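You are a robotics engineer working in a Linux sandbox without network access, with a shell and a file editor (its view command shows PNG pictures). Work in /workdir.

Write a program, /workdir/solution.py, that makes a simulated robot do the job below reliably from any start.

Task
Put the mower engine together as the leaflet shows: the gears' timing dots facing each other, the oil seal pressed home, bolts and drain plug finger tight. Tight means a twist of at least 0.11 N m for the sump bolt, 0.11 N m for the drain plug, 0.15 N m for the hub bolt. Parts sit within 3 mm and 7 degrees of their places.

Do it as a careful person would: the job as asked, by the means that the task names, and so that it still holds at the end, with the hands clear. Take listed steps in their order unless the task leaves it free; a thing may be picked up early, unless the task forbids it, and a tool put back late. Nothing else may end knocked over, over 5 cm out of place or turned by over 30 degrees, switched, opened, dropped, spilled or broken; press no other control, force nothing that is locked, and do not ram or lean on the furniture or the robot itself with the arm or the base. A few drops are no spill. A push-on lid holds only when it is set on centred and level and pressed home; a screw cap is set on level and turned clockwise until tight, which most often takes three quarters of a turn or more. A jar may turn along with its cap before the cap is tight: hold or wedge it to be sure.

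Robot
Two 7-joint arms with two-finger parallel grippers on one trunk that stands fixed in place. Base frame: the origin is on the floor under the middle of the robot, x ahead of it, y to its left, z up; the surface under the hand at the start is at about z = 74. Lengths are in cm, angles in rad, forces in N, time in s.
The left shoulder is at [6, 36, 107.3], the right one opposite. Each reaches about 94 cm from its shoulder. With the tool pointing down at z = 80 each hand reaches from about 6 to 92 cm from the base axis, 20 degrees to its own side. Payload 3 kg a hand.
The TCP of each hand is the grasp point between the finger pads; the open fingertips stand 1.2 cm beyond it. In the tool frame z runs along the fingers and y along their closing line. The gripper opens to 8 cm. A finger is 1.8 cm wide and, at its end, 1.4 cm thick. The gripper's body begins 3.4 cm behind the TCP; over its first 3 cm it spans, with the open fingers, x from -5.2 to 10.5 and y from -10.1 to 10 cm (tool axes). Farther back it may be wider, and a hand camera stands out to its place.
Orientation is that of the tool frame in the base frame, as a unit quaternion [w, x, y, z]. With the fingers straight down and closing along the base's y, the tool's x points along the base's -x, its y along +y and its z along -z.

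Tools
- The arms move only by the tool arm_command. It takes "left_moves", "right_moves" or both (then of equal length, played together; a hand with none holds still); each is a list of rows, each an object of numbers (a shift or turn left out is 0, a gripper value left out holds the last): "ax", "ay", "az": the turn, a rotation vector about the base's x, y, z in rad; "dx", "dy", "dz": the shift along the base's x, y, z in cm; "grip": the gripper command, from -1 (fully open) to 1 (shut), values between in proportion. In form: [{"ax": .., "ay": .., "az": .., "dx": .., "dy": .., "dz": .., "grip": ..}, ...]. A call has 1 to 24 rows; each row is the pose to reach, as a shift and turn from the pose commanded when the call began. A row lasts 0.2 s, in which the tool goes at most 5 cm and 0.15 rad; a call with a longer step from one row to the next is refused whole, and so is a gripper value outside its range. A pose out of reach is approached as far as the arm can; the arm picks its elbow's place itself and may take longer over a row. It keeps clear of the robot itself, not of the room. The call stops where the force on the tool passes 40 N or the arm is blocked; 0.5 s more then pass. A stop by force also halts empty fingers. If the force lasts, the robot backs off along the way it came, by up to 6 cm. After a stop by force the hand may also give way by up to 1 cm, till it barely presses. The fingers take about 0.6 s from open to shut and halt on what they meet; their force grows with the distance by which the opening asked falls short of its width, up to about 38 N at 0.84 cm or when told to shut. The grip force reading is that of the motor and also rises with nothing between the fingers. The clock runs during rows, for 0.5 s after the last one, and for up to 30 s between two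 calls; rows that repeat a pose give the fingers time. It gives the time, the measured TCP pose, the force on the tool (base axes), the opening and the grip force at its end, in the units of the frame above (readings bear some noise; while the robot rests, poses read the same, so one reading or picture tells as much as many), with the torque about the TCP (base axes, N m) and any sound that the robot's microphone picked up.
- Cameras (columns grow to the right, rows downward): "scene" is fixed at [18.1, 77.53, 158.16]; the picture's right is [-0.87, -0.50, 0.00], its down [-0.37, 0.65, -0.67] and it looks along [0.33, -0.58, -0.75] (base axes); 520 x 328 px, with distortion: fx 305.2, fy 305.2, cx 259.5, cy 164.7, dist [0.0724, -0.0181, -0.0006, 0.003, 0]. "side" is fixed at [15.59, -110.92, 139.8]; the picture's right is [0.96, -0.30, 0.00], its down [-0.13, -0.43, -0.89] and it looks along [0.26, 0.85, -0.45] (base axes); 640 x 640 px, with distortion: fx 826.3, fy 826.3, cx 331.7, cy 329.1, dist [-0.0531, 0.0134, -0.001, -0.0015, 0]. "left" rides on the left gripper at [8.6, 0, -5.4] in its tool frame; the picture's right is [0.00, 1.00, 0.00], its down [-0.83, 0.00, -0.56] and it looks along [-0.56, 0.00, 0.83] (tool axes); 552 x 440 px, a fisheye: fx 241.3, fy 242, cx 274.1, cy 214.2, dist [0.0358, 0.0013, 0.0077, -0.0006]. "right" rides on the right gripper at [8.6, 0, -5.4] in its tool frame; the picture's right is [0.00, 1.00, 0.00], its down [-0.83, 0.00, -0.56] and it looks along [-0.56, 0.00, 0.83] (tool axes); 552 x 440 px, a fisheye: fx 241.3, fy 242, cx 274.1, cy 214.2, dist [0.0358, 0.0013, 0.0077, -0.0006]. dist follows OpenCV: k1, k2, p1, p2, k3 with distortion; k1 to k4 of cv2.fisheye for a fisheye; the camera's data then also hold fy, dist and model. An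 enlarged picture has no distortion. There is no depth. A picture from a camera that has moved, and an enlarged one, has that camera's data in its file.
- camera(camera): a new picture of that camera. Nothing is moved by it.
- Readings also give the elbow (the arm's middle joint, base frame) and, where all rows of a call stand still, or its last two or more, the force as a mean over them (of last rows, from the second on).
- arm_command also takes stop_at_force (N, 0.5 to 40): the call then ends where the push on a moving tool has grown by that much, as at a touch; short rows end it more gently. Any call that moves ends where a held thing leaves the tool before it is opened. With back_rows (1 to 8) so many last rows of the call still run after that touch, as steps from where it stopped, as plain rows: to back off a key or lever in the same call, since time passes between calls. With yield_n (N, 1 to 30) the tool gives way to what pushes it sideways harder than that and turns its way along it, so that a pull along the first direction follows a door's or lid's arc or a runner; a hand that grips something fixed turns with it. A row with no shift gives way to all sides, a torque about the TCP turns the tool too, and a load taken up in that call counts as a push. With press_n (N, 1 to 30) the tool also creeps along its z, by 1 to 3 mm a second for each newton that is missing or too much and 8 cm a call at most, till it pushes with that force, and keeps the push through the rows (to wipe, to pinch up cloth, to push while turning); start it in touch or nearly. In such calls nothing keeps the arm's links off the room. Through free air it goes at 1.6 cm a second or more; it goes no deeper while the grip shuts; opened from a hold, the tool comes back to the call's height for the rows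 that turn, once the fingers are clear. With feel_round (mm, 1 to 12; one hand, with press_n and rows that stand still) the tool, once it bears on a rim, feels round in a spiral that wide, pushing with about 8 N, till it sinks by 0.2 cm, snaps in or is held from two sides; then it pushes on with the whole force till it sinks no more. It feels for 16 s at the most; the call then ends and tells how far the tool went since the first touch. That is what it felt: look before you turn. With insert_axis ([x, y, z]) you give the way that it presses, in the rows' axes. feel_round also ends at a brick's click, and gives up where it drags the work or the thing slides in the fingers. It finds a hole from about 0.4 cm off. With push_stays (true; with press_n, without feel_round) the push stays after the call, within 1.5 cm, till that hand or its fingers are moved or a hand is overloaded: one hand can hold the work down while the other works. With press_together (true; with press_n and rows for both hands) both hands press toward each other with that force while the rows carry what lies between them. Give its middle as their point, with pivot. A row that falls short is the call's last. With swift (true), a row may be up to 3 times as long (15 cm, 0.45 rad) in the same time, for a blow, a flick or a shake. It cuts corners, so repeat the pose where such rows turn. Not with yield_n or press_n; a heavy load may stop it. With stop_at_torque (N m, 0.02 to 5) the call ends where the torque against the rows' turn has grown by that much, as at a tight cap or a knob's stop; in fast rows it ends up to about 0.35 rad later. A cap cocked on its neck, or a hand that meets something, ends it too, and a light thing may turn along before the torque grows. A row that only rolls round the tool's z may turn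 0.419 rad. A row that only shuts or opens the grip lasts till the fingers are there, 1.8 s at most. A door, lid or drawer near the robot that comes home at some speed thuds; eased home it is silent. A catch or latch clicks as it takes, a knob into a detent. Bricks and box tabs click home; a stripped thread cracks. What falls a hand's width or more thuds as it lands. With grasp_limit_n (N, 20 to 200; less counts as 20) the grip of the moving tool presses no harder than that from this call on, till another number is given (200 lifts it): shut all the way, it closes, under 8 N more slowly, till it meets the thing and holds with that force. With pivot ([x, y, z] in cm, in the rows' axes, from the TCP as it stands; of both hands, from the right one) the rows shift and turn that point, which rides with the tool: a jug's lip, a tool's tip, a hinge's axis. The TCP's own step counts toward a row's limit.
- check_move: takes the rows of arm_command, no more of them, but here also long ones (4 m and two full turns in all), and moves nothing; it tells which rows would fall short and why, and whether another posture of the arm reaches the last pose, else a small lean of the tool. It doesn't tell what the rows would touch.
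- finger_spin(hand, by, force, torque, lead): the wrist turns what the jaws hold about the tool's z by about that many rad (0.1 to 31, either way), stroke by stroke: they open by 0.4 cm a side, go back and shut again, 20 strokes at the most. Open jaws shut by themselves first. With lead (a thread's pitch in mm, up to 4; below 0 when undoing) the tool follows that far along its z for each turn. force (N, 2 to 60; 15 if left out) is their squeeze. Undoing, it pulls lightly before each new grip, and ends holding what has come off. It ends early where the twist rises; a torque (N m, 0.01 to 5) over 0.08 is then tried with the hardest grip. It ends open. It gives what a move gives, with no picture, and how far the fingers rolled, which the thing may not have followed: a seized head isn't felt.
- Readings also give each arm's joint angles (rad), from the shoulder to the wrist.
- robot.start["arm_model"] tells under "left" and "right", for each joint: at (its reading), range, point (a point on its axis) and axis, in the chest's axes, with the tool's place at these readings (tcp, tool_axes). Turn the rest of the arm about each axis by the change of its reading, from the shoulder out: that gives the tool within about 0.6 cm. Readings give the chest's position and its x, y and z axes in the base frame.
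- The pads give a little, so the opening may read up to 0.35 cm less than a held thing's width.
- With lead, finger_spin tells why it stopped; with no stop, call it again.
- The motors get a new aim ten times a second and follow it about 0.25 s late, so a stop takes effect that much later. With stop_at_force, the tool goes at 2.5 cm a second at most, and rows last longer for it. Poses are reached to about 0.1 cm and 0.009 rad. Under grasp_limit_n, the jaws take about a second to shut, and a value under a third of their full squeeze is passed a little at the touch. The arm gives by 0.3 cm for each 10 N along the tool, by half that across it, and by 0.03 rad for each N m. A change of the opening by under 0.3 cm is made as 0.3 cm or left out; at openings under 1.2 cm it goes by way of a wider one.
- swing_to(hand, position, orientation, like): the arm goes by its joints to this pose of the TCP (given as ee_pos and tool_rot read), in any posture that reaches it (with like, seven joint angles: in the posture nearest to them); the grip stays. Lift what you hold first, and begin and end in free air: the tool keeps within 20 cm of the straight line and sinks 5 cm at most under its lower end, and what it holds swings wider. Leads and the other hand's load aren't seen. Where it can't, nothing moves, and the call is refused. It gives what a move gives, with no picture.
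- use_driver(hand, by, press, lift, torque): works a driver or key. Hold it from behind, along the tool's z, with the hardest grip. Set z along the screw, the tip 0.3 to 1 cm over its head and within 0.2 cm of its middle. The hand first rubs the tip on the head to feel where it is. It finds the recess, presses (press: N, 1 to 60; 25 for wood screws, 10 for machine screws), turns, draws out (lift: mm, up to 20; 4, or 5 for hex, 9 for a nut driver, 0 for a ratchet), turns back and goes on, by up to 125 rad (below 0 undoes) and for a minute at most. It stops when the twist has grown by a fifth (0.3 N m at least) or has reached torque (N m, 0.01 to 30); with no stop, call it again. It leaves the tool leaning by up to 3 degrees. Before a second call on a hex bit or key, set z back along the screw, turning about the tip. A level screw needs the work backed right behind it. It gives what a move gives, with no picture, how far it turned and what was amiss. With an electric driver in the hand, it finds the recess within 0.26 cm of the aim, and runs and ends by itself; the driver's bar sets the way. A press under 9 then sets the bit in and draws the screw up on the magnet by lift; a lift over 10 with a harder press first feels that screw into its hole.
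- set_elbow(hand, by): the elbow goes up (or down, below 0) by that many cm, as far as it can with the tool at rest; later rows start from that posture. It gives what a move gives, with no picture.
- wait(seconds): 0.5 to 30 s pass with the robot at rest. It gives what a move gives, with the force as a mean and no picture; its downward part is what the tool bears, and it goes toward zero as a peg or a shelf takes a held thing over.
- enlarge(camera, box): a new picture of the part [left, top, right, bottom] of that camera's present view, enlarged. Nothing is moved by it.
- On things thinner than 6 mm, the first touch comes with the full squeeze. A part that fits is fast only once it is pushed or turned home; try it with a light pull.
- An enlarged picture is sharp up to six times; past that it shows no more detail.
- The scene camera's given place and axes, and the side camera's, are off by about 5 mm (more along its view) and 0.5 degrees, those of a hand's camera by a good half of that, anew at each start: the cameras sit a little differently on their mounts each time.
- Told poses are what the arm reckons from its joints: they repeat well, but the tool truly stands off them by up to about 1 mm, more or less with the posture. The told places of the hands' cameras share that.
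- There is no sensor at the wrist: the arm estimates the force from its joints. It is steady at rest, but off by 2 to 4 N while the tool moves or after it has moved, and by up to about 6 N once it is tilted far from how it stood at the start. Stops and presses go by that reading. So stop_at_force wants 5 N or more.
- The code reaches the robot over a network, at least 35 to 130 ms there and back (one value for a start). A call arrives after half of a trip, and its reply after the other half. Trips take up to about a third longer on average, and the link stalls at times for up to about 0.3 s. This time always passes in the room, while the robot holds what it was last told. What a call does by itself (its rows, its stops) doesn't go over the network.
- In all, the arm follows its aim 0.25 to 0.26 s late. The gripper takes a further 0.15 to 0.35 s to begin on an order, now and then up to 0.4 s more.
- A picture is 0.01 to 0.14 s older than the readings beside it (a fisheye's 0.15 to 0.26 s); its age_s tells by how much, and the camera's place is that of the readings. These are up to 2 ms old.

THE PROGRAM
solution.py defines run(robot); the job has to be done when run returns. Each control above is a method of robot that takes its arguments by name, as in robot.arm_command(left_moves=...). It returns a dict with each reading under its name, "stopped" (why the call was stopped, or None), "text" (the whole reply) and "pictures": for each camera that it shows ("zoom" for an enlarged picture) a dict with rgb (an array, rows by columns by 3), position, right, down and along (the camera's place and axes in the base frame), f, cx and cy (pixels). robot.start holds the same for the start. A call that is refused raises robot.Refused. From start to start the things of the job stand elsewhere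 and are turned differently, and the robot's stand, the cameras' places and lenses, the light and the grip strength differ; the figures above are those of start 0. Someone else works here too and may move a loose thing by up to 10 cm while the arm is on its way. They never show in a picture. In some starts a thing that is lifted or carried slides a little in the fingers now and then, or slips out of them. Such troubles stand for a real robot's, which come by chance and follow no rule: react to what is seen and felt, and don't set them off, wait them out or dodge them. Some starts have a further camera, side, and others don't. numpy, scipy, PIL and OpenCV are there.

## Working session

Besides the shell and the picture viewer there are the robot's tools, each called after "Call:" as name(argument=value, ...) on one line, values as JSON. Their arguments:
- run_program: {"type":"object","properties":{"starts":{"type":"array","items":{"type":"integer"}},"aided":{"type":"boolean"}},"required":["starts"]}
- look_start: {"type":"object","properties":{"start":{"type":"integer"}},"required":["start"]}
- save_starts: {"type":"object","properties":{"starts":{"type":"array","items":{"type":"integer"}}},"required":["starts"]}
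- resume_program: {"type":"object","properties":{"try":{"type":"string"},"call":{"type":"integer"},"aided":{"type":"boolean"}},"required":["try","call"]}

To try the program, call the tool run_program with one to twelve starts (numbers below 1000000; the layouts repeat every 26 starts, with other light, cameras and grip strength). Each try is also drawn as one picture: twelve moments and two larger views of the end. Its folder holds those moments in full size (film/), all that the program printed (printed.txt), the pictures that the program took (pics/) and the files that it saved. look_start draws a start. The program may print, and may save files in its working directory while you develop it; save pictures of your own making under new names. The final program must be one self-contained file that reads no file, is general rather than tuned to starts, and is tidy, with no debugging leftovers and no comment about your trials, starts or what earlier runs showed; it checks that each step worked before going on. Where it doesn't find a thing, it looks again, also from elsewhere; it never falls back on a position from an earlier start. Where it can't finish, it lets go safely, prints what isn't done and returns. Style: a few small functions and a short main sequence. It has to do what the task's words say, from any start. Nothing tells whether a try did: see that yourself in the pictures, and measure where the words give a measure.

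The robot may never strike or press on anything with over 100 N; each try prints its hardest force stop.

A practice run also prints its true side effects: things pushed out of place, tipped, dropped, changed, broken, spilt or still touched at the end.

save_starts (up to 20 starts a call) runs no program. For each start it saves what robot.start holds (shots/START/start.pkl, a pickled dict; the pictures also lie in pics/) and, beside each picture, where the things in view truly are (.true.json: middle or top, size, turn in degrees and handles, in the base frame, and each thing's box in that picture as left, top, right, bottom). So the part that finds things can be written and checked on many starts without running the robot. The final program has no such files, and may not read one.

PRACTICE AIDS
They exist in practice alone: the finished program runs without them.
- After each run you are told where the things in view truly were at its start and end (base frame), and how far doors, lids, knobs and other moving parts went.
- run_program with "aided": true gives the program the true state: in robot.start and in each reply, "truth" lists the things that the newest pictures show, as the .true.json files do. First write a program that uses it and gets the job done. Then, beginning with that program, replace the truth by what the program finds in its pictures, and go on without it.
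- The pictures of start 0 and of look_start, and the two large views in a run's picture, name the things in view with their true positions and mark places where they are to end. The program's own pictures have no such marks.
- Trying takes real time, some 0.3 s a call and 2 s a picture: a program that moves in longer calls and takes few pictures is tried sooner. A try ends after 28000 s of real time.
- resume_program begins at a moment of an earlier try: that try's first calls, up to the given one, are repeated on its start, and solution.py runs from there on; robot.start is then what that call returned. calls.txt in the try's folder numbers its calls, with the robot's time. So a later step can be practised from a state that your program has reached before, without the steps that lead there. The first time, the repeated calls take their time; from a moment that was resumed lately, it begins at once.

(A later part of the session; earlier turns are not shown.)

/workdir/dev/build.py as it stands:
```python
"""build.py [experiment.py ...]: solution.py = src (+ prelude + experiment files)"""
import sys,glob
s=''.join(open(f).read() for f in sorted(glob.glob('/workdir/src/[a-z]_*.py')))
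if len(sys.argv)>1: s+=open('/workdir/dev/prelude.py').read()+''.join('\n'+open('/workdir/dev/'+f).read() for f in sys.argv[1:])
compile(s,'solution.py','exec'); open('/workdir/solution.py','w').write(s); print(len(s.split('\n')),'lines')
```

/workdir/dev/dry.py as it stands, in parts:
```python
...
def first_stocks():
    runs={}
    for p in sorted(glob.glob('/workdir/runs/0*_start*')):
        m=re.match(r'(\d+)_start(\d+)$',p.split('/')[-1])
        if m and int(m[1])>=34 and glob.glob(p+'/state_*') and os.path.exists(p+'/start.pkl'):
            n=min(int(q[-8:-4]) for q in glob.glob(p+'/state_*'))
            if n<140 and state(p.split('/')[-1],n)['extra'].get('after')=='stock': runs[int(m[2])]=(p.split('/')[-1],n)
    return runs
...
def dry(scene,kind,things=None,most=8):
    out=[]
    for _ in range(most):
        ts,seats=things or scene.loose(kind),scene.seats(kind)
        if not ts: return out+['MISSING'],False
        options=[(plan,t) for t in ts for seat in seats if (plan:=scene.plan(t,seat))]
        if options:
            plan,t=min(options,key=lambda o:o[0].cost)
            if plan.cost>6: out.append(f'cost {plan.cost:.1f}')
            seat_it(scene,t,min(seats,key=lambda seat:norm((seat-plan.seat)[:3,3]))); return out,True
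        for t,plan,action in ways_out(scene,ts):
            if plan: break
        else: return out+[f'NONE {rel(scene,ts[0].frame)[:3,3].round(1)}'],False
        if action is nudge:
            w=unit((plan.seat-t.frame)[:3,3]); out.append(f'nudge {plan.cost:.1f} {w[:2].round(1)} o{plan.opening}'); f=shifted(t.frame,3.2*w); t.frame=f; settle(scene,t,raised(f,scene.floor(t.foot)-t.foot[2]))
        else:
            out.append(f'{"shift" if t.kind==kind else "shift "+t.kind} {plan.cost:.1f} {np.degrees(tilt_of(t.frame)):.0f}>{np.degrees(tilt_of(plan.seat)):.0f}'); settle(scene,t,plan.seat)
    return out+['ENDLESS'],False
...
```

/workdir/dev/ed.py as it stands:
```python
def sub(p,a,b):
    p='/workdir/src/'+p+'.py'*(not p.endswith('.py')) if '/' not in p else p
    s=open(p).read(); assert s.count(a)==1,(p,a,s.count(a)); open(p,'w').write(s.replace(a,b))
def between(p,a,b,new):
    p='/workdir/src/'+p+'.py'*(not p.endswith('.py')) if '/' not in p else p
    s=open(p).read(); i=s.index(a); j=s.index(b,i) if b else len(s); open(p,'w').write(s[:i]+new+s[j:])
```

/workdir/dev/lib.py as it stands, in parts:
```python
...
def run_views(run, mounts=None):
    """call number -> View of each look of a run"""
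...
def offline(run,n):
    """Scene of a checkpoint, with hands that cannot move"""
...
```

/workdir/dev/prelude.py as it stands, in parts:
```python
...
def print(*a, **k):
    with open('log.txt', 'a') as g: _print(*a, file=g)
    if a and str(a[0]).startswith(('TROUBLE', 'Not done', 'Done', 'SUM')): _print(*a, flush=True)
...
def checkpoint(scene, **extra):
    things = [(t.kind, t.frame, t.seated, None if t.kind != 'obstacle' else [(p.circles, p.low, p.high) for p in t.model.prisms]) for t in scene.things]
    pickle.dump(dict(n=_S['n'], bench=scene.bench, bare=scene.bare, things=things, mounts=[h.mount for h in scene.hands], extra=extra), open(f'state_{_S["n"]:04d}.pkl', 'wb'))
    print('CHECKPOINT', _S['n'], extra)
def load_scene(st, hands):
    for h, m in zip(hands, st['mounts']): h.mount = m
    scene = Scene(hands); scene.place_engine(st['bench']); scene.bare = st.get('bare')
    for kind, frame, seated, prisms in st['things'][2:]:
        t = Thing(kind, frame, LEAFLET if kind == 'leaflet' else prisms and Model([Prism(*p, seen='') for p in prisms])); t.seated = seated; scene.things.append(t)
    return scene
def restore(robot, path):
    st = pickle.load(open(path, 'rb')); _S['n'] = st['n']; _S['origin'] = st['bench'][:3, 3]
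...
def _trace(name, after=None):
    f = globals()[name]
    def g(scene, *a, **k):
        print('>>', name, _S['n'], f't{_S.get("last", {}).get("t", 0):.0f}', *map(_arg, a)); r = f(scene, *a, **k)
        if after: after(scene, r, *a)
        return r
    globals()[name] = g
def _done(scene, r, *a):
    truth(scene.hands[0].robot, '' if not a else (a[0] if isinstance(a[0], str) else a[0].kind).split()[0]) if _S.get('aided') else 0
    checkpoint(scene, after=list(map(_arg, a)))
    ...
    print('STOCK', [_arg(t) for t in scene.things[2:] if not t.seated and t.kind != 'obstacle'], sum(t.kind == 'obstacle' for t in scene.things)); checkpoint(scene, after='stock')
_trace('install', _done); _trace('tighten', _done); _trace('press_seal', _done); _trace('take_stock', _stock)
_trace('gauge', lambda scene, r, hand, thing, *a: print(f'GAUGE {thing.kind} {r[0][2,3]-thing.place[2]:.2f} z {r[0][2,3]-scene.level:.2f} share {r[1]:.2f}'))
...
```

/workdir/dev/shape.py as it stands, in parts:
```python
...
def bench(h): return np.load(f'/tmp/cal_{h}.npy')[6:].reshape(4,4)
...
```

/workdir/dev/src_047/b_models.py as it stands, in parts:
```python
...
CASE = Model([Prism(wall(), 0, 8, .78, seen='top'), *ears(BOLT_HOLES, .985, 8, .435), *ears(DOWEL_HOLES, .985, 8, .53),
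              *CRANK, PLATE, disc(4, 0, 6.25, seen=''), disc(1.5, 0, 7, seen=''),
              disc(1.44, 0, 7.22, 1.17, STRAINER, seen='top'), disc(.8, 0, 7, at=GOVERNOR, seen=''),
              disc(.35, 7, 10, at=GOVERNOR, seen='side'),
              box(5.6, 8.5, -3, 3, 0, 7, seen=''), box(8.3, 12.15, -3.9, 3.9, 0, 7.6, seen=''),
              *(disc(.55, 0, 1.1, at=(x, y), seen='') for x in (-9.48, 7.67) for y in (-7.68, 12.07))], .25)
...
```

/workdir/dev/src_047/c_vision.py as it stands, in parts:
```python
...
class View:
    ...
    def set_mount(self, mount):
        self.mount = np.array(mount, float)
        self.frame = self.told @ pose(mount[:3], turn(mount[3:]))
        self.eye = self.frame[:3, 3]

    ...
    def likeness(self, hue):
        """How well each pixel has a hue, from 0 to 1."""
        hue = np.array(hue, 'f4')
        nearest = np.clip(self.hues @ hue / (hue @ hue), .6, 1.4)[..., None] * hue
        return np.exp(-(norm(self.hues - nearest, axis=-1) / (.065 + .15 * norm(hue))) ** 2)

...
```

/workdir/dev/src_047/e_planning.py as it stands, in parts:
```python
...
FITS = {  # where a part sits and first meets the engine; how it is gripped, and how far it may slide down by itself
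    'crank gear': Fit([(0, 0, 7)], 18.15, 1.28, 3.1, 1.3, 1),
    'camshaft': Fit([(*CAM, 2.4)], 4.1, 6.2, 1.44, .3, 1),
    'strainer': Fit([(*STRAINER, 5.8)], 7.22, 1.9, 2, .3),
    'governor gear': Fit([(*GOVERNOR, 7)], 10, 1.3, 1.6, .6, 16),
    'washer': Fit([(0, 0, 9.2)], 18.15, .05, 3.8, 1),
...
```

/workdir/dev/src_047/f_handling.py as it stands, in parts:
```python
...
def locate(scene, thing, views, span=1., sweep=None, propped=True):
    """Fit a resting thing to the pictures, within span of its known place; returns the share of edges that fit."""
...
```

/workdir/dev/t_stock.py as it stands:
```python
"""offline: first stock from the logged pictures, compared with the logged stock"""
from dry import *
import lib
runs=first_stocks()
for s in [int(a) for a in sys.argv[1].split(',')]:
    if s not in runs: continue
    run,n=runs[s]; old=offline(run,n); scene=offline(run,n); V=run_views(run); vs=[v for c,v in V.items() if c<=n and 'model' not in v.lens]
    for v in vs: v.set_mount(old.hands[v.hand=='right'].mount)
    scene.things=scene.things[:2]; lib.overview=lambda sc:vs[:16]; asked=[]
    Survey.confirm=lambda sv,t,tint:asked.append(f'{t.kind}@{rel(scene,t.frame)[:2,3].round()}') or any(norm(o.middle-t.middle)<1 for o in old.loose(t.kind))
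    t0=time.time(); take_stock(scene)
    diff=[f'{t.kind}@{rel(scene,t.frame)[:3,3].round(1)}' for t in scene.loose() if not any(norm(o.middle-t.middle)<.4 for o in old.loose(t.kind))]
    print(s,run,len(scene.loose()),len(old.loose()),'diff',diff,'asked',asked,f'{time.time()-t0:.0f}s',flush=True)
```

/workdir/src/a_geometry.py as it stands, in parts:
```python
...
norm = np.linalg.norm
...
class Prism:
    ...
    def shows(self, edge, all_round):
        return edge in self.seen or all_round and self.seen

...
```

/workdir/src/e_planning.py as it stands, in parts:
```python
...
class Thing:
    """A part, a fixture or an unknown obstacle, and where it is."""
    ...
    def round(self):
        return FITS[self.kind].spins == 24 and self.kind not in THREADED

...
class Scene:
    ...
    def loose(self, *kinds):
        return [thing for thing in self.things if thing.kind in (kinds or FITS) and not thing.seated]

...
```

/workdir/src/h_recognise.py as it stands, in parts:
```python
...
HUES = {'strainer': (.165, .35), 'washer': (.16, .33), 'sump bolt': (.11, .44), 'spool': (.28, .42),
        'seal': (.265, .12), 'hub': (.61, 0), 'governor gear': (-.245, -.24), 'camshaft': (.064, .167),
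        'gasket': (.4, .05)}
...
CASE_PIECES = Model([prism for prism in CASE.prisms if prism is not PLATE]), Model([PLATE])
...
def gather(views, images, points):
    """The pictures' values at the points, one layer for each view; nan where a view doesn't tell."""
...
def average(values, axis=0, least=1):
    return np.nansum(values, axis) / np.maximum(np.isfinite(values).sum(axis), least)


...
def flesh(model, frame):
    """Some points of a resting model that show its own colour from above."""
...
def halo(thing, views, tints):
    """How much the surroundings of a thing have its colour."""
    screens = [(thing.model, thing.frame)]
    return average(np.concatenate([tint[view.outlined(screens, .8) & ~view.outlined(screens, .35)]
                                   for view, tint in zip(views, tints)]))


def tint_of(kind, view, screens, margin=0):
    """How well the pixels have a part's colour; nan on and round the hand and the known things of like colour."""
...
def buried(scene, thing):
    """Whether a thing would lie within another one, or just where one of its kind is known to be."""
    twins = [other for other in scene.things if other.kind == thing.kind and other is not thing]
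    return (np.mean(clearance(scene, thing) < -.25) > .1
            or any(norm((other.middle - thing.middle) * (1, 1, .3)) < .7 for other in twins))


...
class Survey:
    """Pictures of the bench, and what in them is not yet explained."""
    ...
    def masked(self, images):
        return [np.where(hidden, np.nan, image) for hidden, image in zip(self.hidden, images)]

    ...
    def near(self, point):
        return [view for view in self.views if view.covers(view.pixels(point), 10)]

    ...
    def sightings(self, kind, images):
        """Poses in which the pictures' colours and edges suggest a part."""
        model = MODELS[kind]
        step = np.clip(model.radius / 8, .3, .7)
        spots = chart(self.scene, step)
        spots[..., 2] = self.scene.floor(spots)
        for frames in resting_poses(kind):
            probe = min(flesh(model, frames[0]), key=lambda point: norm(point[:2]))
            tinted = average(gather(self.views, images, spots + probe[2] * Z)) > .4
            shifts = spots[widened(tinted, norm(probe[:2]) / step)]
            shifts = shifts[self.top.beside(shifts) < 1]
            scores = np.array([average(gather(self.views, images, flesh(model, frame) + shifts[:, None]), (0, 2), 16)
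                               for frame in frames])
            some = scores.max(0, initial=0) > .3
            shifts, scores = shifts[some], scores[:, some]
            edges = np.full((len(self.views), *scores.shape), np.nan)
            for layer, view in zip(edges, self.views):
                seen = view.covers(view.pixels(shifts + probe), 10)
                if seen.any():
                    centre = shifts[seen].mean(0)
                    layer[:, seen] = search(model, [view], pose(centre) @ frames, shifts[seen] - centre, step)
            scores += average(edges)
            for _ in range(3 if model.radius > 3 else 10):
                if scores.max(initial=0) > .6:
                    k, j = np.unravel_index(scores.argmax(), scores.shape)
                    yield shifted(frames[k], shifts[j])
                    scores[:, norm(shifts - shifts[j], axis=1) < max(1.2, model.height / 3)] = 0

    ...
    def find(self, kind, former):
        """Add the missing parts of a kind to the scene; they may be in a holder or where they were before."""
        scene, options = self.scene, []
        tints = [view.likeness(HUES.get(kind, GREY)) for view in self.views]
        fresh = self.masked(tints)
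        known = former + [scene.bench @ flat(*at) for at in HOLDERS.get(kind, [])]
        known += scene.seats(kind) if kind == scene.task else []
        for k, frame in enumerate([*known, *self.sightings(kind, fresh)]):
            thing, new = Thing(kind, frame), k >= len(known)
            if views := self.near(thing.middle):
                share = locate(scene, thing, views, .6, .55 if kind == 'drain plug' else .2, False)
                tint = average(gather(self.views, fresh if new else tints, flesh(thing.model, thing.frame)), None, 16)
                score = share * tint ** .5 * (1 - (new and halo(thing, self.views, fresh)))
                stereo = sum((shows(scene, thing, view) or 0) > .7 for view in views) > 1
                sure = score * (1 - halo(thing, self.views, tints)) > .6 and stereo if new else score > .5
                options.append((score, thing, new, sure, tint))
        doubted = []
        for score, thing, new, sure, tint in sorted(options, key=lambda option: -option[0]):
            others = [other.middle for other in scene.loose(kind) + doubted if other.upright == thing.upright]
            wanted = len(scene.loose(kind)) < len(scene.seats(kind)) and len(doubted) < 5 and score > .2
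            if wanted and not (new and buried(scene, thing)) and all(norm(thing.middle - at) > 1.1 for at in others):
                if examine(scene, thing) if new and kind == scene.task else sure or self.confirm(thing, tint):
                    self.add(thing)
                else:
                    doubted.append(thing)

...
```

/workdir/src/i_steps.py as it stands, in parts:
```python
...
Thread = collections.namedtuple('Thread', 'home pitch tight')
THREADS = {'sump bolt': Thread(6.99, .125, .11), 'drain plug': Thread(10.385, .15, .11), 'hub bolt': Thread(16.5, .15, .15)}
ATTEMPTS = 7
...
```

```bash
cd /workdir; grep -nE "^(EXAMINE|CONFIRM|LEADS).*sump" runs/04[5-7]*/log.txt | sed -E 's/runs.0//; s/.log.txt:[0-9]+:/ /; s/sump bolt//g' | cut -c1-150 | head -70
```

```text
45_start27 CONFIRM @[-6.8, -42.4, 0.7]/83L True [0.65] [0.71 0.99 0.04]
45_start27 CONFIRM @[-9.9, -23.1, 0.7]/84L True [0.6] [0.91 0.96 0.09]
45_start27 CONFIRM @[1.7, -39.1, 0.8]/81L True [0.6] [0.8  0.99 0.04]
45_start27 CONFIRM @[-13.2, -5.6, 0.7]/83L True [0.59] [0.85 0.98 0.05]
45_start27 CONFIRM @[-13.1, -5.6, 0.7]/84L True [0.59] [0.85 0.98 0.05]
45_start27 CONFIRM @[-13.1, -5.6, 0.6]/83L True [0.59] [0.94 1.   0.05]
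45_start31 CONFIRM @[-11.3, -43.4, 0.7]/83L True [0.69] [0.65 0.97 0.04]
45_start31 CONFIRM @[19.8, -9.1, 0.6]/84L True [0.61] [0.74 0.99 0.04]
45_start31 CONFIRM @[3.3, -39.6, 0.6]/84L True [0.61] [0.72 0.94 0.04]
45_start32 CONFIRM @[-10.1, -32.7, 0.7]/84L True [0.59] [0.89 0.98 0.1 ]
45_start32 CONFIRM @[-0.7, -43.6, 0.7]/84L True [0.57] [0.76 0.95 0.04]
45_start32 CONFIRM @[-14.8, -8.1, 0.6]/83L True [0.54] [0.81 0.97 0.04]
45_start32 CONFIRM @[-14.9, -8.0, 0.7]/81L True [0.56] [0.82 0.99 0.04]
45_start32 CONFIRM @[-14.9, -8.0, 0.6]/84L True [0.67] [0.81 0.98 0.04]
45_start32 CONFIRM @[-0.8, -43.6, 0.7]/84L True [0.48] [0.77 0.97 0.04]
45_start32 CONFIRM @[-0.7, -43.5, 0.7]/84L True [0.54] [0.76 0.97 0.04]
45_start32 EXAMINE 1071 @[-11.8, -7.0, 0.6]/83 -> @[-11.9, -6.8, 0.7]/84 score 0.84 [0.86 0.98 0.05 0.06] 
45_start32 EXAMINE 1173 @[-10.1, -32.6, 0.4]/80 -> @[-10.1, -32.8, 0.6]/83 score 0.75 [0.81 0.96 0.09 0.38] 
45_start32 EXAMINE 1303 @[-10.1, -29.8, 0.7]/84 -> @[-9.9, -29.2, 0.7]/83 score 0.60 [0.63 0.97 0.07 0.13] 
46_start10 CONFIRM @[-6.8, -17.0, 0.7]/84L True halo 0.04
46_start10 CONFIRM @[-16.9, -2.9, 0.7]/84L True halo 0.04
46_start10 CONFIRM @[11.6, -11.2, 0.7]/83L True halo 0.04
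46_start10 CONFIRM @[14.3, 1.7, 0.7]/83L True halo 0.04
46_start11 CONFIRM @[-15.4, -43.3, 0.7]/83L True halo 0.04
46_start11 CONFIRM @[-6.6, -9.8, 0.6]/84L True halo 0.10
46_start11 CONFIRM @[-10.1, -12.5, 0.6]/83L True halo 0.04
46_start11 CONFIRM @[-10.9, 9.6, 0.6]/79L True halo 0.05
46_start28 CONFIRM @[-9.9, -10.4, 0.6]/84L True halo 0.04
46_start28 CONFIRM @[15.6, 5.6, 0.6]/92L True halo 0.05
46_start28 CONFIRM @[-7.9, -17.5, 0.7]/84L True halo 0.04
46_start29 CONFIRM @[-5.2, -12.4, 0.6]/84L True halo 0.03
46_start29 CONFIRM @[15.9, -14.1, 0.6]/84L True halo 0.03
46_start30 CONFIRM @[-10.4, -39.2, 0.6]/84L True halo 0.05
46_start30 CONFIRM @[-10.4, -39.2, 0.7]/84L True halo 0.05
46_start38 CONFIRM @[-2.0, -14.1, 0.7]/83L True halo 0.06
46_start38 CONFIRM @[14.7, -11.1, 0.7]/83L True halo 0.04
46_start38 CONFIRM @[-16.0, -43.4, 0.6]/83L True halo 0.04
46_start38 EXAMINE 794 @[-2.0, -14.2, 0.7]/83 -> @[-1.9, -14.1, 0.7]/83 score 0.72 halo 0.06 
46_start38 EXAMINE 856 @[-2.6, -11.5, 0.6]/84 -> @[-2.6, -11.4, 0.7]/84 score 0.75 halo 0.06 
46_start8 CONFIRM @[-6.2, -41.5, 0.7]/84L True halo 0.04
46_start8 CONFIRM @[8.1, -14.0, 0.6]/83L True halo 0.03
47_start13 CONFIRM @[-11.1, -42.2, 0.7]/83L True halo 0.04
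47_start13 CONFIRM @[-10.8, -26.3, 0.7]/83L True halo 0.07
47_start13 CONFIRM @[-2.1, -34.9, 0.7]/84L True halo 0.12
47_start13 EXAMINE 827 @[-0.7, -25.5, 0.6]/84 -> @[-0.7, -25.4, 0.6]/83 score 0.82 halo 0.05 
47_start13 LEADS  trail [-6.3  7.9  7.7] [[4, 8, 14], [-6, 8, 2], [5, -5, 11], [-6, -3, 14], [5, 23, 1], [6, 60, 2]]
47_start13 EXAMINE 985 @[4.3, 8.3, 13.7] -> @[4.3, 8.0, 15.5]/180 score 0.33 halo 0.06 
47_start13 EXAMINE 993 @[-6.3, 7.9, 1.9] -> @[-7.8, 8.3, 6.0]/73 score 0.27 halo 0.04 
47_start13 EXAMINE 1001 @[5.1, -4.7, 10.7] -> @[4.2, -4.8, 10.2] score 0.76 halo 0.03 
47_start14 CONFIRM @[7.9, -39.3, 0.6]/84L True halo 0.04
47_start15 CONFIRM @[-5.0, -44.6, 0.4]/82L True halo 0.04
47_start15 CONFIRM @[-2.1, -31.2, 0.6]/83L True halo 0.09
47_start15 CONFIRM @[11.4, -9.3, 0.6]/84L True halo 0.05
47_start15 CONFIRM @[11.4, -9.2, 0.6]/83L True halo 0.04
47_start15 CONFIRM @[-17.2, -13.6, 0.6]/83L True halo 0.04
47_start15 CONFIRM @[-2.1, -31.3, 0.6]/83L True halo 0.09
47_start15 CONFIRM @[11.5, -9.3, 0.6]/83L True halo 0.05
47_start15 CONFIRM @[-17.2, -13.6, 0.6]/84L True halo 0.04
47_start16 CONFIRM @[-15.5, -43.8, 0.7]/83L True halo 0.04
47_start16 CONFIRM @[-17.3, -32.3, 0.6]/83L True halo 0.05
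47_start16 CONFIRM @[-8.5, -14.1, 0.6]/84L True halo 0.03
47_start16 CONFIRM @[-17.9, -16.1, 0.7]/83L True halo 0.04
47_start17 CONFIRM @[-17.1, -38.0, 0.7]/84L True halo 0.04
47_start17 CONFIRM @[-3.4, -44.5, 0.7]/84L True halo 0.04
47_start17 CONFIRM @[19.2, -12.8, 0.7]/84L True halo 0.04
47_start17 CONFIRM @[7.9, -6.2, 1.3]/83L False halo 0.04
47_start17 EXAMINE 568 @[-10.0, -5.4, 1.3]/84 -> @[-8.7, -5.2, 3.2]/180 score 0.39 halo 0.00 
47_start17 EXAMINE 576 @[-3.0, 12.3, 1.3]/84 -> @[-3.1, 10.2, 1.2]/83 score 0.30 halo 0.00 
47_start17 LEADS  trail [-6.3  7.9  7.7] [[-6, 8, 9], [3, -5, 13], [6, 61, 2]]
47_start17 EXAMINE 584 @[-6.3, 7.9, 9.1] -> @[-6.3, 7.9, 10.3] score 0.67 halo 0.04 
```

```bash
cd /workdir; dev/e <<'EOF'
from ed import *
sub('h_recognise',"""        fresh = self.masked(tints)
""","""        fresh = self.masked(tints)
        off_plate = self.masked([tint_of(kind, view, [(CASE_PIECES[1], scene.bench)], .3) for view in self.views])
""")
sub('h_recognise',"(1 - (new and halo(thing, self.views, fresh)))","(1 - (new and halo(thing, self.views, off_plate)))")
sub('h_recognise',"for _ in range(3 if model.radius > 3 else 10):","for _ in range(3 if model.radius > 3 else 10 + 2 * len(FITS[kind].seats)):")
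EOF
T=560 dev/r dev/t_stock.py 17,7,14,10,19
```

```text
17 047_start17 18 18 diff [] asked ['camshaft@[16. 31.]', 'pulley@[17. 41.]', 'crank gear@[-8. 46.]', 'seal@[18. -3.]', 'strainer@[-18. -10.]', 'spool@[ 7. 47.]', 'sump bolt@[-15. -38.]', 'sump bolt@[ -1. -44.]', 'sump bolt@[ 17. -15.]', 'sump bolt@[ 8. -8.]', 'sump bolt@[-10.  -3.]', 'sump bolt@[ 8. 12.]', 'sump bolt@[-4.  9.]', 'sump bolt@[8. 8.]', 'hub bolt@[ 22. -21.]', 'dowel@[-14.  -3.]', 'dowel@[-16. -16.]'] 63s
7 044_start7 19 19 diff ['dowel@[14.2 63.4  0.5]'] asked ['camshaft@[ 2. 16.]', 'strainer@[-18. -46.]', 'sump bolt@[ 17. -18.]', 'sump bolt@[6. 6.]', 'hub bolt@[  7. -10.]', 'dowel@[-0. -7.]', 'dowel@[14. 63.]'] 62s
14 047_start14 18 18 diff [] asked ['cover@[-1. 24.]', 'camshaft@[21. 32.]', 'seal@[23.  6.]', 'strainer@[ -3. -33.]', 'sump bolt@[  6. -37.]', 'hub bolt@[17. -9.]', 'dowel@[-15. -40.]', 'dowel@[-8. -8.]'] 56s
10 046_start10 19 19 diff [] asked ['pulley@[26. 30.]', 'crank gear@[-4. 17.]', 'strainer@[-10. -28.]', 'sump bolt@[ -4. -18.]', 'sump bolt@[-19.  -3.]', 'sump bolt@[11. -9.]', 'sump bolt@[15.  4.]', 'hub bolt@[19. -2.]', 'dowel@[15. 63.]', 'dowel@[15. 64.]', 'dowel@[ -8. -44.]', 'dowel@[-12. -12.]'] 53s
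19 047_start19 19 19 diff [] asked ['camshaft@[ 6. 38.]', 'crank gear@[21. 31.]', 'sump bolt@[-18. -14.]', 'sump bolt@[-19. -33.]', 'sump bolt@[24. -4.]', 'sump bolt@[  3. -11.]', 'hub bolt@[ -7. -10.]', 'dowel@[-11. -16.]', 'dowel@[ -9. -29.]'] 61s
```

```bash
cd /workdir; cat > dev/t_plate2.py <<'EOF'
from dry import *
import lib
runs=first_stocks()
for s in [int(a) for a in sys.argv[1].split(',')]:
    run,n=runs[s]; old=offline(run,n); scene=offline(run,n); V=run_views(run); vs=[v for c,v in V.items() if c<=n and 'model' not in v.lens][:16]
    for v in vs: v.set_mount(old.hands[v.hand=='right'].mount)
    kind='sump bolt'; scene.things=[t for t in scene.things if t.kind not in (kind,'obstacle','dowel','hub bolt','spool','strainer')]
    sv=Survey(scene,vs); tints=[v.likeness(HUES[kind]) for v in vs]; fresh=sv.masked(tints)
    t0=time.time(); own=sv.masked([tint_of(kind,v,[(CASE_PIECES[1], scene.bench)],.3) for v in vs]); out=[]; print(time.time()-t0)
    for k,f in enumerate(sv.sightings(kind,fresh)):
        t=Thing(kind,f); views=sv.near(t.middle)
        if not views: continue
        share=locate(scene,t,views,.6,.2,False); tint=average(gather(vs,fresh,flesh(t.model,t.frame)),None,16)
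        st=sum((shows(scene,t,v) or 0)>.7 for v in views)
        out.append(f'  {k} {(t.middle-scene.bench[:3,3]).round(1)} sh {share:.2f} tint {tint:.2f} halo {halo(t,vs,fresh):.2f} own {halo(t,vs,own):.2f} st {st} {"BUR" if buried(scene,t) else ""} {"TRUE" if any(norm(o.middle-t.middle)<1 for o in old.loose(kind)) else ""}')
    print(s,len(old.loose(kind))); print('\n'.join(out))
EOF
dev/r dev/t_plate2.py 17; sed -n '/def outlined/,/^    def /p' src/c_vision.py
```

```text
0.22122955322265625
17 3
  0 [-17.3 -38.1   0.7] sh 0.78 tint 0.99 halo 0.04 own 0.04 st 1  TRUE
  1 [ 19.3 -13.    0.6] sh 0.52 tint 0.91 halo 0.04 own 0.04 st 4  TRUE
  2 [ -3.5 -44.5   0.6] sh 0.57 tint 0.95 halo 0.03 own 0.03 st 2  TRUE
  3 [ 7.8 -5.6  1.2] sh 0.48 tint 0.99 halo 0.33 own 0.06 st 5  
  4 [ 5.4 -6.9  1.2] sh 0.40 tint 0.98 halo 0.80 own 0.55 st 4  
  5 [ 4.6 -5.3  1.3] sh 0.45 tint 0.96 halo 0.96 own 0.83 st 3  
  6 [-3.9  9.3  1.3] sh 0.42 tint 0.98 halo 0.98 own 0.99 st 2  
  7 [ 2.8 -6.8  1.2] sh 0.58 tint 0.95 halo 0.96 own 0.91 st 6  
  8 [-7.5 -5.7  1.3] sh 0.34 tint 0.96 halo 0.93 own 0.56 st 2  
  9 [ 1.4 10.3  1.3] sh 0.51 tint 0.37 halo 1.00 own 0.00 st 2  
  10 [-9.6 -5.4  1.3] sh 0.37 tint 0.97 halo 0.35 own 0.07 st 2  
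  11 [ 5.5 12.3  1.2] sh 0.35 tint 0.98 halo 0.28 own 0.06 st 0  
  12 [-1.8 10.8  1.3] sh 0.31 tint 0.99 halo 0.70 own 0.14 st 0  
  13 [-7.5 -7.5  1.3] sh 0.33 tint 0.98 halo 0.48 own 0.06 st 0  
  14 [ 7.2 10.2  1.3] sh 0.33 tint 0.98 halo 0.42 own 0.21 st 0  
  15 [7.2 3.5 1.3] sh 0.47 tint 0.43 halo 0.42 own 0.21 st 5 BUR 
  16 [ 7.7 -2.7  1.3] sh 0.37 tint 0.98 halo 0.42 own 0.06 st 0 BUR 
  17 [-9.6  9.9  1.3] sh 0.30 tint 0.95 halo 0.48 own 0.22 st 0  
    def outlined(self, screens, margin=.2):
        """Which pixels show the screens, or lie within a margin of them."""
        covered = np.zeros(self.rgb.shape[:2], 'u1')
        for model, frame in screens:
            for prism in model.prisms:
                rims = [carry(frame, np.r_[rim + prism.low * Z, rim + prism.high * Z] + margin * np.r_[out, out])
                        for rim, out in prism.outlines(1.)]
                rims = [rim[(rim - self.eye) @ self.frame[:3, 2] > 1] for rim in rims[:1 + (prism.high < 1)]]
                if min(map(len, rims)) > 2:
                    shapes = [cv2.convexHull(self.pixels(rim).round().astype('i4')) for rim in rims]
                    cv2.fillPoly(covered, shapes, 1)
        return covered > 0

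    def reddened(self):
```

```bash
cd /workdir; dev/e <<'EOF'
from ed import *
sub('h_recognise',"tint_of(kind, view, [(CASE_PIECES[1], scene.bench)], .3)","tint_of(kind, view, [(CASE, scene.bench)], .3)")
sub('h_recognise',"off_plate = self.masked","off_case = self.masked")
sub('h_recognise',"halo(thing, self.views, off_plate)","halo(thing, self.views, off_case)")
EOF
T=560 dev/r dev/t_stock.py 17 & 
sed -i 's/w=unit((plan.seat-t.frame)\[:3,3\]);/w=unit((plan.seat-t.frame)[:3,3]*(1,1,0));/' dev/dry.py; T=560 dev/r dev/dry.py 19,14,13; wait
```

```text
19 ['crank gear: cost 6.6', 'gasket: cost 8.2', 'sump bolt: shift 2.4 84>84', 'sump bolt: nudge 8.3 [ 0.4 -0.9] o7.5, shift 6.4 82>82', 'hub bolt: shift 4.2 74>74'] 47s
17 047_start17 18 18 diff [] asked ['camshaft@[16. 31.]', 'pulley@[17. 41.]', 'crank gear@[-8. 46.]', 'seal@[18. -3.]', 'strainer@[-18. -10.]', 'spool@[ 7. 47.]', 'sump bolt@[-15. -38.]', 'sump bolt@[ 5. -7.]', 'sump bolt@[ -1. -44.]', 'sump bolt@[ 17. -15.]', 'sump bolt@[ 8. -8.]', 'sump bolt@[-2. 10.]', 'sump bolt@[ 5. -3.]', 'sump bolt@[ 3. -7.]', 'hub bolt@[ 22. -21.]', 'dowel@[-14.  -3.]', 'dowel@[-16. -16.]'] 72s
14 ['gasket: cost 6.4', 'sump bolt: shift 2.6 83>83', 'sump bolt: shift 3.2 84>84', 'seal: shift 4.3 0>0', 'hub: MISSING'] 33s
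13 ['gasket: cost 6.1', 'sump bolt: shift 5.4 83>83', 'sump bolt: shift 3.3 84>84', 'seal: cost 6.8'] 29s
```

```bash
cd /workdir; python3 - <<'EOF'
p='dev/prelude.py'; s=open(p).read()
s=s.replace("mounts=[h.mount for h in scene.hands], extra=extra)","mounts=[h.mount for h in scene.hands], fast=[t.fast for t in scene.things], task=scene.task, extra=extra)")
s=s.replace("scene.things.append(t)\n    return scene","scene.things.append(t)\n    for t, f in zip(scene.things, st.get('fast', [])): t.fast = f\n    return scene")
s=s.replace("_trace('install', _done); _trace('tighten', _done); _trace('press_seal', _done);","_trace('install', _done); _trace('tighten', lambda scene, r, t: (setattr(t, 'fast', True), _done(scene, r, t))); _trace('press_seal', lambda scene, r, t: (setattr(t, 'fast', True), _done(scene, r, t)));")
open(p,'w').write(s)
EOF
python3 dev/build.py full.py; rm -rf dev/src_048; cp -r src dev/src_048; python3 -m pyflakes solution.py 2>/dev/null | grep -i undefined; df -h /workdir | tail -1
```

```text
2477 lines
/dev/vda        252G  7.1G   75G   9% /
```

Call:
run_program(starts=[20,21,22,23,24,25,43])

```text
start 20: the program ran to its end; ended at 3204 s after 1441 calls; force stops 0; side effects: none; picture: runs/048_start20/film.png
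truly, at the start (base frame, cm): crank gear middle [89.8, 27.5, 75.1], turned -103.0 degrees; camshaft middle [65.4, 11.7, 78.0], turned 36.0 degrees; governor gear middle [77.1, 21.8, 75.1], turned -3.0 degrees; governor spool middle [75.7, 7.8, 74.7], turned -85.0 degrees; oil strainer middle [43.3, -1.1, 75.5], turned -58.0 degrees; thrust washer middle [44.5, -23.5, 75.5], turned -90.0 degrees; dowel pin middle [48.6, 1.7, 75.8], turned -135.0 degrees; dowel pin middle [66.9, -14.9, 75.2], turned 72.0 degrees; sump gasket middle [66.1, -28.8, 75.3], turned -90.0 degrees; sump cover middle [56.6, 36.6, 76.6], turned -109.0 degrees; drive pulley middle [53.8, 16.6, 74.9], turned 34.0 degrees; drive hub middle [75.3, -8.2, 75.6], turned 12.0 degrees; oil seal middle [42.4, -44.2, 74.4], turned 178.0 degrees; sump bolt middle [71.8, 0.5, 74.7], turned -96.0 degrees; sump bolt middle [44.3, -15.5, 74.6], turned -72.0 degrees; sump bolt middle [53.4, -20.1, 74.6], turned 121.0 degrees
truly, at the end (base frame, cm): crank gear middle [58.0, -2.2, 82.1], turned -89.0 degrees; camshaft middle [58.0, 3.2, 80.4], turned -90.0 degrees; governor gear middle [53.0, 1.9, 82.1], turned 43.0 degrees; oil strainer middle [52.6, -4.6, 81.3], turned -43.0 degrees; thrust washer middle [58.0, -2.2, 83.3], turned 0.0 degrees; dowel pin middle [56.1, -8.5, 82.0], turned -60.0 degrees; dowel pin middle [57.1, 8.9, 82.0], turned 104.0 degrees; sump gasket middle [56.4, 0.2, 82.1], turned -90.0 degrees; sump cover middle [56.4, 0.2, 84.8], turned -90.0 degrees; drive pulley middle [58.0, -2.2, 88.8], turned 64.0 degrees; drive hub middle [58.0, -2.2, 91.3], turned -32.0 degrees; oil seal middle [58.0, -2.2, 87.3], turned -139.0 degrees; sump bolt middle [62.3, -7.0, 83.6], turned 157.0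 degrees; sump bolt middle [62.5, 6.8, 83.6], turned -4.0 degrees; sump bolt middle [51.7, 5.7, 83.6], turned 22.0 degrees; sump bolt middle [50.0, -7.1, 83.6], turned -169.0 degrees
Done: the engine is together.
SUM t3204 1441 calls cpu 322 ['the hand met something on its way down.', 'the governor gear is not where it was.']

start 21: the program ran to its end; ended at 2589 s after 1250 calls; force stops 0; side effects: none; picture: runs/048_start21/film.png
truly, at the start (base frame, cm): crank gear middle [63.4, 43.8, 75.1], turned 87.0 degrees; camshaft middle [74.9, 41.7, 78.0], turned 165.0 degrees; governor gear middle [53.6, 35.1, 75.1], turned 162.0 degrees; governor spool middle [42.8, 35.3, 74.7], turned -162.0 degrees; oil strainer middle [58.2, -28.7, 75.5], turned 13.0 degrees; thrust washer middle [44.5, -3.5, 75.5], turned -90.0 degrees; dowel pin middle [45.7, 1.2, 75.2], turned -69.0 degrees; dowel pin middle [52.6, 4.9, 75.2], turned -22.0 degrees; sump gasket middle [66.1, -8.8, 75.3], turned -90.0 degrees; sump cover middle [47.3, 49.2, 76.6], turned 0.0 degrees; drive pulley middle [81.5, 62.5, 74.9], turned -89.0 degrees; drive hub middle [81.7, 52.1, 75.6], turned -162.0 degrees; oil seal middle [42.5, 29.7, 74.4], turned 98.0 degrees; sump bolt middle [42.6, 20.5, 74.6], turned -87.0 degrees; sump bolt middle [62.5, -23.4, 74.6], turned -100.0 degrees; sump bolt middle [54.9, 0.2, 74.7], turned -17.0 degrees
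truly, at the end (base frame, cm): camshaft middle [58.0, 23.2, 80.4], turned -90.0 degrees; governor spool middle [53.0, 21.9, 83.8], turned 32.0 degrees; oil strainer middle [52.6, 15.4, 81.3], turned -123.0 degrees; thrust washer middle [58.1, 17.8, 83.3], turned 75.0 degrees; dowel pin middle [57.1, 28.9, 82.0], turned -67.0 degrees; dowel pin middle [56.1, 11.5, 82.0], turned 100.0 degrees; sump gasket middle [56.4, 20.2, 82.1], turned -90.0 degrees; sump cover middle [56.3, 20.2, 84.8], turned -90.0 degrees; drive pulley middle [58.0, 17.8, 88.8], turned 124.0 degrees; drive hub middle [58.0, 17.8, 91.3], turned 168.0 degrees; oil seal middle [58.0, 17.8, 87.3], turned 130.0 degrees; sump bolt middle [62.5, 26.8, 83.6], turned 30.0 degrees; sump bolt middle [62.3, 13.0, 83.6], turned -50.0 degrees; sump bolt middle [51.7, 25.7, 83.6], turned 172.0 degrees; sump bolt middle [50.0, 12.9, 83.6], turned 162.0 degrees; drain plug middle [55.0, 23.6, 85.8], turned 64.0 degrees
Done: the engine is together.
SUM t2589 1250 calls cpu 177 []

start 22: the program ran to its end; ended at 3006 s after 1469 calls; force stops 0; side effects: none; picture: runs/048_start22/film.png
truly, at the start (base frame, cm): crank gear middle [65.4, 41.8, 75.1], turned -55.0 degrees; camshaft middle [36.9, 15.8, 78.0], turned -88.0 degrees; governor gear middle [61.9, 23.0, 75.1], turned 94.0 degrees; governor spool middle [62.0, 16.3, 74.7], turned -36.0 degrees; oil strainer middle [67.4, 8.9, 75.5], turned 143.0 degrees; thrust washer middle [34.5, -13.5, 75.5], turned -90.0 degrees; dowel pin middle [52.5, -30.8, 75.2], turned 17.0 degrees; dowel pin middle [63.1, -4.3, 75.2], turned 100.0 degrees; sump gasket middle [56.1, -18.8, 75.3], turned -90.0 degrees; sump cover middle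 [44.0, 39.1, 76.6], turned -77.0 degrees; drive pulley middle [61.5, 59.4, 74.9], turned 27.0 degrees; drive hub middle [80.3, 37.7, 75.6], turned 176.0 degrees; oil seal middle [36.0, 4.2, 74.4], turned -75.0 degrees; sump bolt middle [38.4, -8.6, 74.6], turned -117.0 degrees; sump bolt middle [28.6, -3.1, 74.6], turned -152.0 degrees; sump bolt middle [53.8, -2.7, 74.9], turned -64.0 degrees
truly, at the end (base frame, cm): crank gear middle [48.0, 7.8, 82.1], turned -90.0 degrees; camshaft middle [48.0, 13.2, 80.4], turned -89.0 degrees; governor gear middle [43.0, 11.8, 82.1], turned 109.0 degrees; governor spool middle [42.9, 11.9, 83.8], turned 24.0 degrees; oil strainer middle [42.6, 5.4, 81.3], turned -73.0 degrees; thrust washer middle [48.0, 7.8, 83.3], turned 0.0 degrees; dowel pin middle [46.1, 1.5, 82.0], turned -168.0 degrees; sump gasket middle [46.4, 10.2, 82.1], turned -90.0 degrees; sump cover middle [46.4, 10.2, 84.8], turned -90.0 degrees; drive pulley middle [48.0, 7.8, 88.8], turned -138.0 degrees; drive hub middle [48.0, 7.8, 91.3], turned -94.0 degrees; oil seal middle [48.0, 7.8, 87.3], turned 24.0 degrees; sump bolt middle [40.0, 2.9, 83.6], turned -165.0 degrees; sump bolt middle [52.5, 16.8, 83.6], turned 63.0 degrees; sump bolt middle [52.3, 3.0, 83.6], turned -74.0 degrees; sump bolt middle [41.7, 15.7, 83.6], turned 170.0 degrees
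Done: the engine is together.
SUM t3006 1469 calls cpu 265 ['the strainer is not in sight.']

start 23: the program ran to its end; ended at 2750 s after 1329 calls; force stops 1, the hardest at 42 N; side effects: none; picture: runs/048_start23/film.png
truly, at the start (base frame, cm): crank gear middle [36.6, 26.2, 75.1], turned 163.0 degrees; camshaft middle [66.1, 3.4, 78.0], turned -31.0 degrees; governor gear middle [63.0, 16.5, 75.1], turned -151.0 degrees; governor spool middle [52.7, 35.2, 74.7], turned 114.0 degrees; oil strainer middle [32.7, 16.5, 75.5], turned 61.0 degrees; thrust washer middle [34.5, -13.5, 75.5], turned -90.0 degrees; dowel pin middle [45.6, -3.2, 75.2], turned -154.0 degrees; dowel pin middle [33.5, -33.8, 75.2], turned -164.0 degrees; sump gasket middle [56.1, -18.8, 75.3], turned -90.0 degrees; sump cover middle [42.9, 51.1, 76.6], turned -13.0 degrees; drive pulley middle [66.1, 42.2, 74.9], turned 101.0 degrees; drive hub middle [61.5, 28.5, 75.6], turned -19.0 degrees; oil seal middle [68.3, -10.1, 74.4], turned -58.0 degrees; sump bolt middle [68.7, -7.4, 75.0], turned 128.0 degrees; sump bolt middle [42.3, -6.4, 74.6], turned -146.0 degrees; sump bolt middle [63.2, -6.1, 74.7], turned 16.0 degrees
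truly, at the end (base frame, cm): crank gear middle [48.0, 7.8, 82.1], turned -91.0 degrees; camshaft middle [48.0, 13.2, 80.4], turned -89.0 degrees; governor gear middle [43.0, 11.9, 82.1], turned -26.0 degrees; governor spool middle [43.0, 11.9, 83.8], turned -155.0 degrees; oil strainer middle [42.6, 5.4, 81.3], turned 61.0 degrees; thrust washer middle [48.0, 7.8, 83.3], turned 152.0 degrees; dowel pin middle [46.0, 1.5, 82.0], turned -139.0 degrees; dowel pin middle [47.1, 18.9, 82.0], turned -48.0 degrees; sump gasket middle [46.4, 10.2, 82.1], turned -90.0 degrees; sump cover middle [46.4, 10.2, 84.8], turned -90.0 degrees; drive pulley middle [48.0, 7.8, 88.8], turned 177.0 degrees; drive hub middle [48.0, 7.8, 91.3], turned -179.0 degrees; oil seal middle [48.0, 7.8, 87.3], turned 150.0 degrees; sump bolt middle [41.7, 15.7, 83.6], turned 49.0 degrees; sump bolt middle [39.9, 2.9, 83.6], turned 128.0 degrees; sump bolt middle [52.5, 16.8, 83.6], turned 27.0 degrees
Done: the engine is together.
SUM t2750 1329 calls cpu 193 []

start 24: the program ran to its end; ended at 2753 s after 1316 calls; force stops 0; side effects: none; picture: runs/048_start24/film.png
truly, at the start (base frame, cm): crank gear middle [59.1, 26.2, 75.1], turned 166.0 degrees; camshaft middle [59.2, 5.8, 78.0], turned -15.0 degrees; governor gear middle [29.4, 23.4, 75.1], turned 78.0 degrees; governor spool middle [54.0, 53.6, 74.7], turned 75.0 degrees; oil strainer middle [27.6, -0.2, 75.5], turned 96.0 degrees; thrust washer middle [29.5, -18.5, 75.5], turned -90.0 degrees; dowel pin middle [47.9, -3.9, 75.8], turned -87.0 degrees; dowel pin middle [42.7, -44.2, 75.2], turned 53.0 degrees; sump gasket middle [50.7, -23.9, 75.3], turned -90.0 degrees; sump cover middle [36.2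, 41.8, 76.6], turned -56.0 degrees; drive pulley middle [59.5, 42.7, 74.9], turned 55.0 degrees; drive hub middle [50.5, 21.3, 75.6], turned 19.0 degrees; oil seal middle [65.8, -7.2, 74.4], turned 22.0 degrees; sump bolt middle [62.5, -1.5, 74.6], turned 104.0 degrees; sump bolt middle [44.2, -38.8, 74.6], turned 168.0 degrees; sump bolt middle [30.4, -42.5, 74.6], turned -124.0 degrees
truly, at the end (base frame, cm): crank gear middle [43.0, 2.8, 82.1], turned -91.0 degrees; camshaft middle [43.0, 8.2, 80.4], turned -89.0 degrees; governor gear middle [38.0, 6.9, 82.1], turned -69.0 degrees; governor spool middle [38.0, 6.9, 83.8], turned -88.0 degrees; oil strainer middle [37.6, 0.4, 81.3], turned 81.0 degrees; thrust washer middle [43.0, 2.8, 83.3], turned 153.0 degrees; dowel pin middle [42.1, 13.9, 82.0], turned 79.0 degrees; dowel pin middle [41.1, -3.5, 82.0], turned -154.0 degrees; sump gasket middle [41.4, 5.2, 82.1], turned -90.0 degrees; sump cover middle [41.4, 5.2, 84.8], turned -90.0 degrees; drive pulley middle [43.0, 2.8, 88.8], turned 116.0 degrees; drive hub middle [43.0, 2.8, 91.3], turned -91.0 degrees; oil seal middle [43.0, 2.8, 87.3], turned 118.0 degrees; sump bolt middle [47.5, 11.8, 83.6], turned 3.0 degrees; sump bolt middle [47.3, -2.0, 83.6], turned -53.0 degrees; sump bolt middle [36.7, 10.7, 83.6], turned 75.0 degrees
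Done: the engine is together.
SUM t2753 1316 calls cpu 190 []

start 25: the program ran to its end; ended at 2860 s after 1332 calls; force stops 0; side effects: none; picture: runs/048_start25/film.png
truly, at the start (base frame, cm): crank gear middle [81.2, 39.7, 75.1], turned 80.0 degrees; camshaft middle [81.0, 20.2, 78.0], turned 71.0 degrees; governor gear middle [70.7, 11.0, 75.1], turned 63.0 degrees; governor spool middle [72.9, 4.2, 74.7], turned 93.0 degrees; oil strainer middle [49.1, -4.6, 75.5], turned -51.0 degrees; thrust washer middle [49.5, -33.5, 75.5], turned -90.0 degrees; dowel pin middle [60.1, -23.8, 75.2], turned -152.0 degrees; dowel pin middle [68.4, -23.0, 75.2], turned -36.0 degrees; sump gasket middle [71.1, -38.8, 75.3], turned -90.0 degrees; sump cover middle [51.2, 20.9, 76.6], turned -73.0 degrees; drive pulley middle [67.4, 30.0, 74.9], turned -3.0 degrees; drive hub middle [68.7, 19.9, 75.6], turned 40.0 degrees; oil seal middle [48.5, 3.7, 74.4], turned -141.0 degrees; sump bolt middle [73.4, -20.3, 74.6], turned -13.0 degrees; sump bolt middle [57.5, -30.2, 74.6], turned -141.0 degrees; sump bolt middle [60.9, -40.5, 74.6], turned -35.0 degrees
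truly, at the end (base frame, cm): crank gear middle [63.0, -12.2, 82.1], turned -90.0 degrees; camshaft middle [63.0, -6.8, 80.4], turned -89.0 degrees; governor gear middle [58.0, -8.1, 82.1], turned 41.0 degrees; governor spool middle [58.0, -8.1, 83.8], turned -10.0 degrees; oil strainer middle [57.6, -14.6, 81.3], turned -21.0 degrees; thrust washer middle [63.0, -12.2, 83.3], turned -17.0 degrees; dowel pin middle [62.1, -1.1, 82.0], turned 43.0 degrees; dowel pin middle [61.1, -18.5, 82.0], turned -49.0 degrees; sump gasket middle [61.4, -9.8, 82.1], turned -90.0 degrees; sump cover middle [61.4, -9.8, 84.8], turned -90.0 degrees; drive pulley middle [63.0, -12.2, 88.8], turned -33.0 degrees; drive hub middle [63.0, -12.2, 91.3], turned 39.0 degrees; oil seal middle [63.0, -12.2, 87.3], turned 160.0 degrees; sump bolt middle [55.0, -17.1, 83.6], turned -168.0 degrees; sump bolt middle [67.5, -3.2, 83.6], turned 56.0 degrees; sump bolt middle [56.7, -4.3, 83.6], turned 116.0 degrees
Done: the engine is together.
SUM t2860 1332 calls cpu 250 ['the fingers missed the gasket.']

start 43: the program ran to its end; ended at 4654 s after 2154 calls; force stops 0; side effects: none; picture: runs/048_start43/film.png
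truly, at the start (base frame, cm): crank gear middle [54.8, 38.3, 75.1], turned -34.0 degrees; camshaft middle [79.5, 23.9, 78.0], turned 174.0 degrees; governor gear middle [71.0, 11.9, 75.1], turned -18.0 degrees; governor spool middle [70.1, 40.0, 74.7], turned 37.0 degrees; oil strainer middle [44.9, -16.9, 75.5], turned 119.0 degrees; thrust washer middle [49.5, -28.5, 75.5], turned -90.0 degrees; dowel pin middle [47.3, -23.1, 75.2], turned 128.0 degrees; dowel pin middle [48.9, -10.4, 75.2], turned 46.0 degrees; sump gasket middle [71.1, -33.8, 75.3], turned -90.0 degrees; sump cover middle [56.5, 20.4, 76.6], turned -101.0 degrees; drive pulley middle [80.3, 33.5, 74.9], turned 60.0 degrees; drive hub middle [81.5, 1.5, 75.6], turned -95.0 degrees; oil seal middle [80.9, -9.9, 74.4], turned 154.0 degrees; sump bolt middle [82.3, -20.0, 74.6], turned -82.0 degrees; sump bolt middle [45.8, -45.1, 74.6], turned 67.0 degrees; sump bolt middle [65.8, -13.9, 75.3], turned -1.0 degrees
truly, at the end (base frame, cm): crank gear middle [63.0, -7.2, 82.1], turned -90.0 degrees; camshaft middle [63.0, -1.8, 80.4], turned -89.0 degrees; governor spool middle [58.0, -3.1, 83.8], turned 7.0 degrees; oil strainer middle [57.6, -9.5, 81.3], turned 134.0 degrees; thrust washer middle [63.0, -7.2, 83.3], turned -15.0 degrees; dowel pin middle [62.1, 3.9, 82.0], turned -19.0 degrees; dowel pin middle [61.1, -13.5, 82.0], turned 62.0 degrees; sump gasket middle [61.4, -4.8, 82.1], turned -90.0 degrees; sump cover middle [61.4, -4.8, 84.8], turned -90.0 degrees; drive pulley middle [63.0, -7.2, 88.8], turned -89.0 degrees; drive hub middle [63.0, -7.2, 91.3], turned 115.0 degrees; oil seal middle [63.0, -7.2, 87.3], turned 117.0 degrees; sump bolt middle [56.7, 0.7, 83.6], turned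 126.0 degrees; sump bolt middle [67.3, -12.0, 83.6], turned -71.0 degrees; sump bolt middle [67.5, 1.8, 83.6], turned -31.0 degrees; sump bolt middle [55.0, -12.1, 83.6], turned -168.0 degrees
Done: the engine is together.
SUM t4654 2154 calls cpu 698 ['the dowel slipped out.', 'the dowel does not keep still.', 'the sump bolt is not where it was pushed.', 'the sump bolt does not keep still.', 'the sump bolt is not where it was pushed.', 'the sump bolt slipped out.', 'the hub bolt slipped out.']
```

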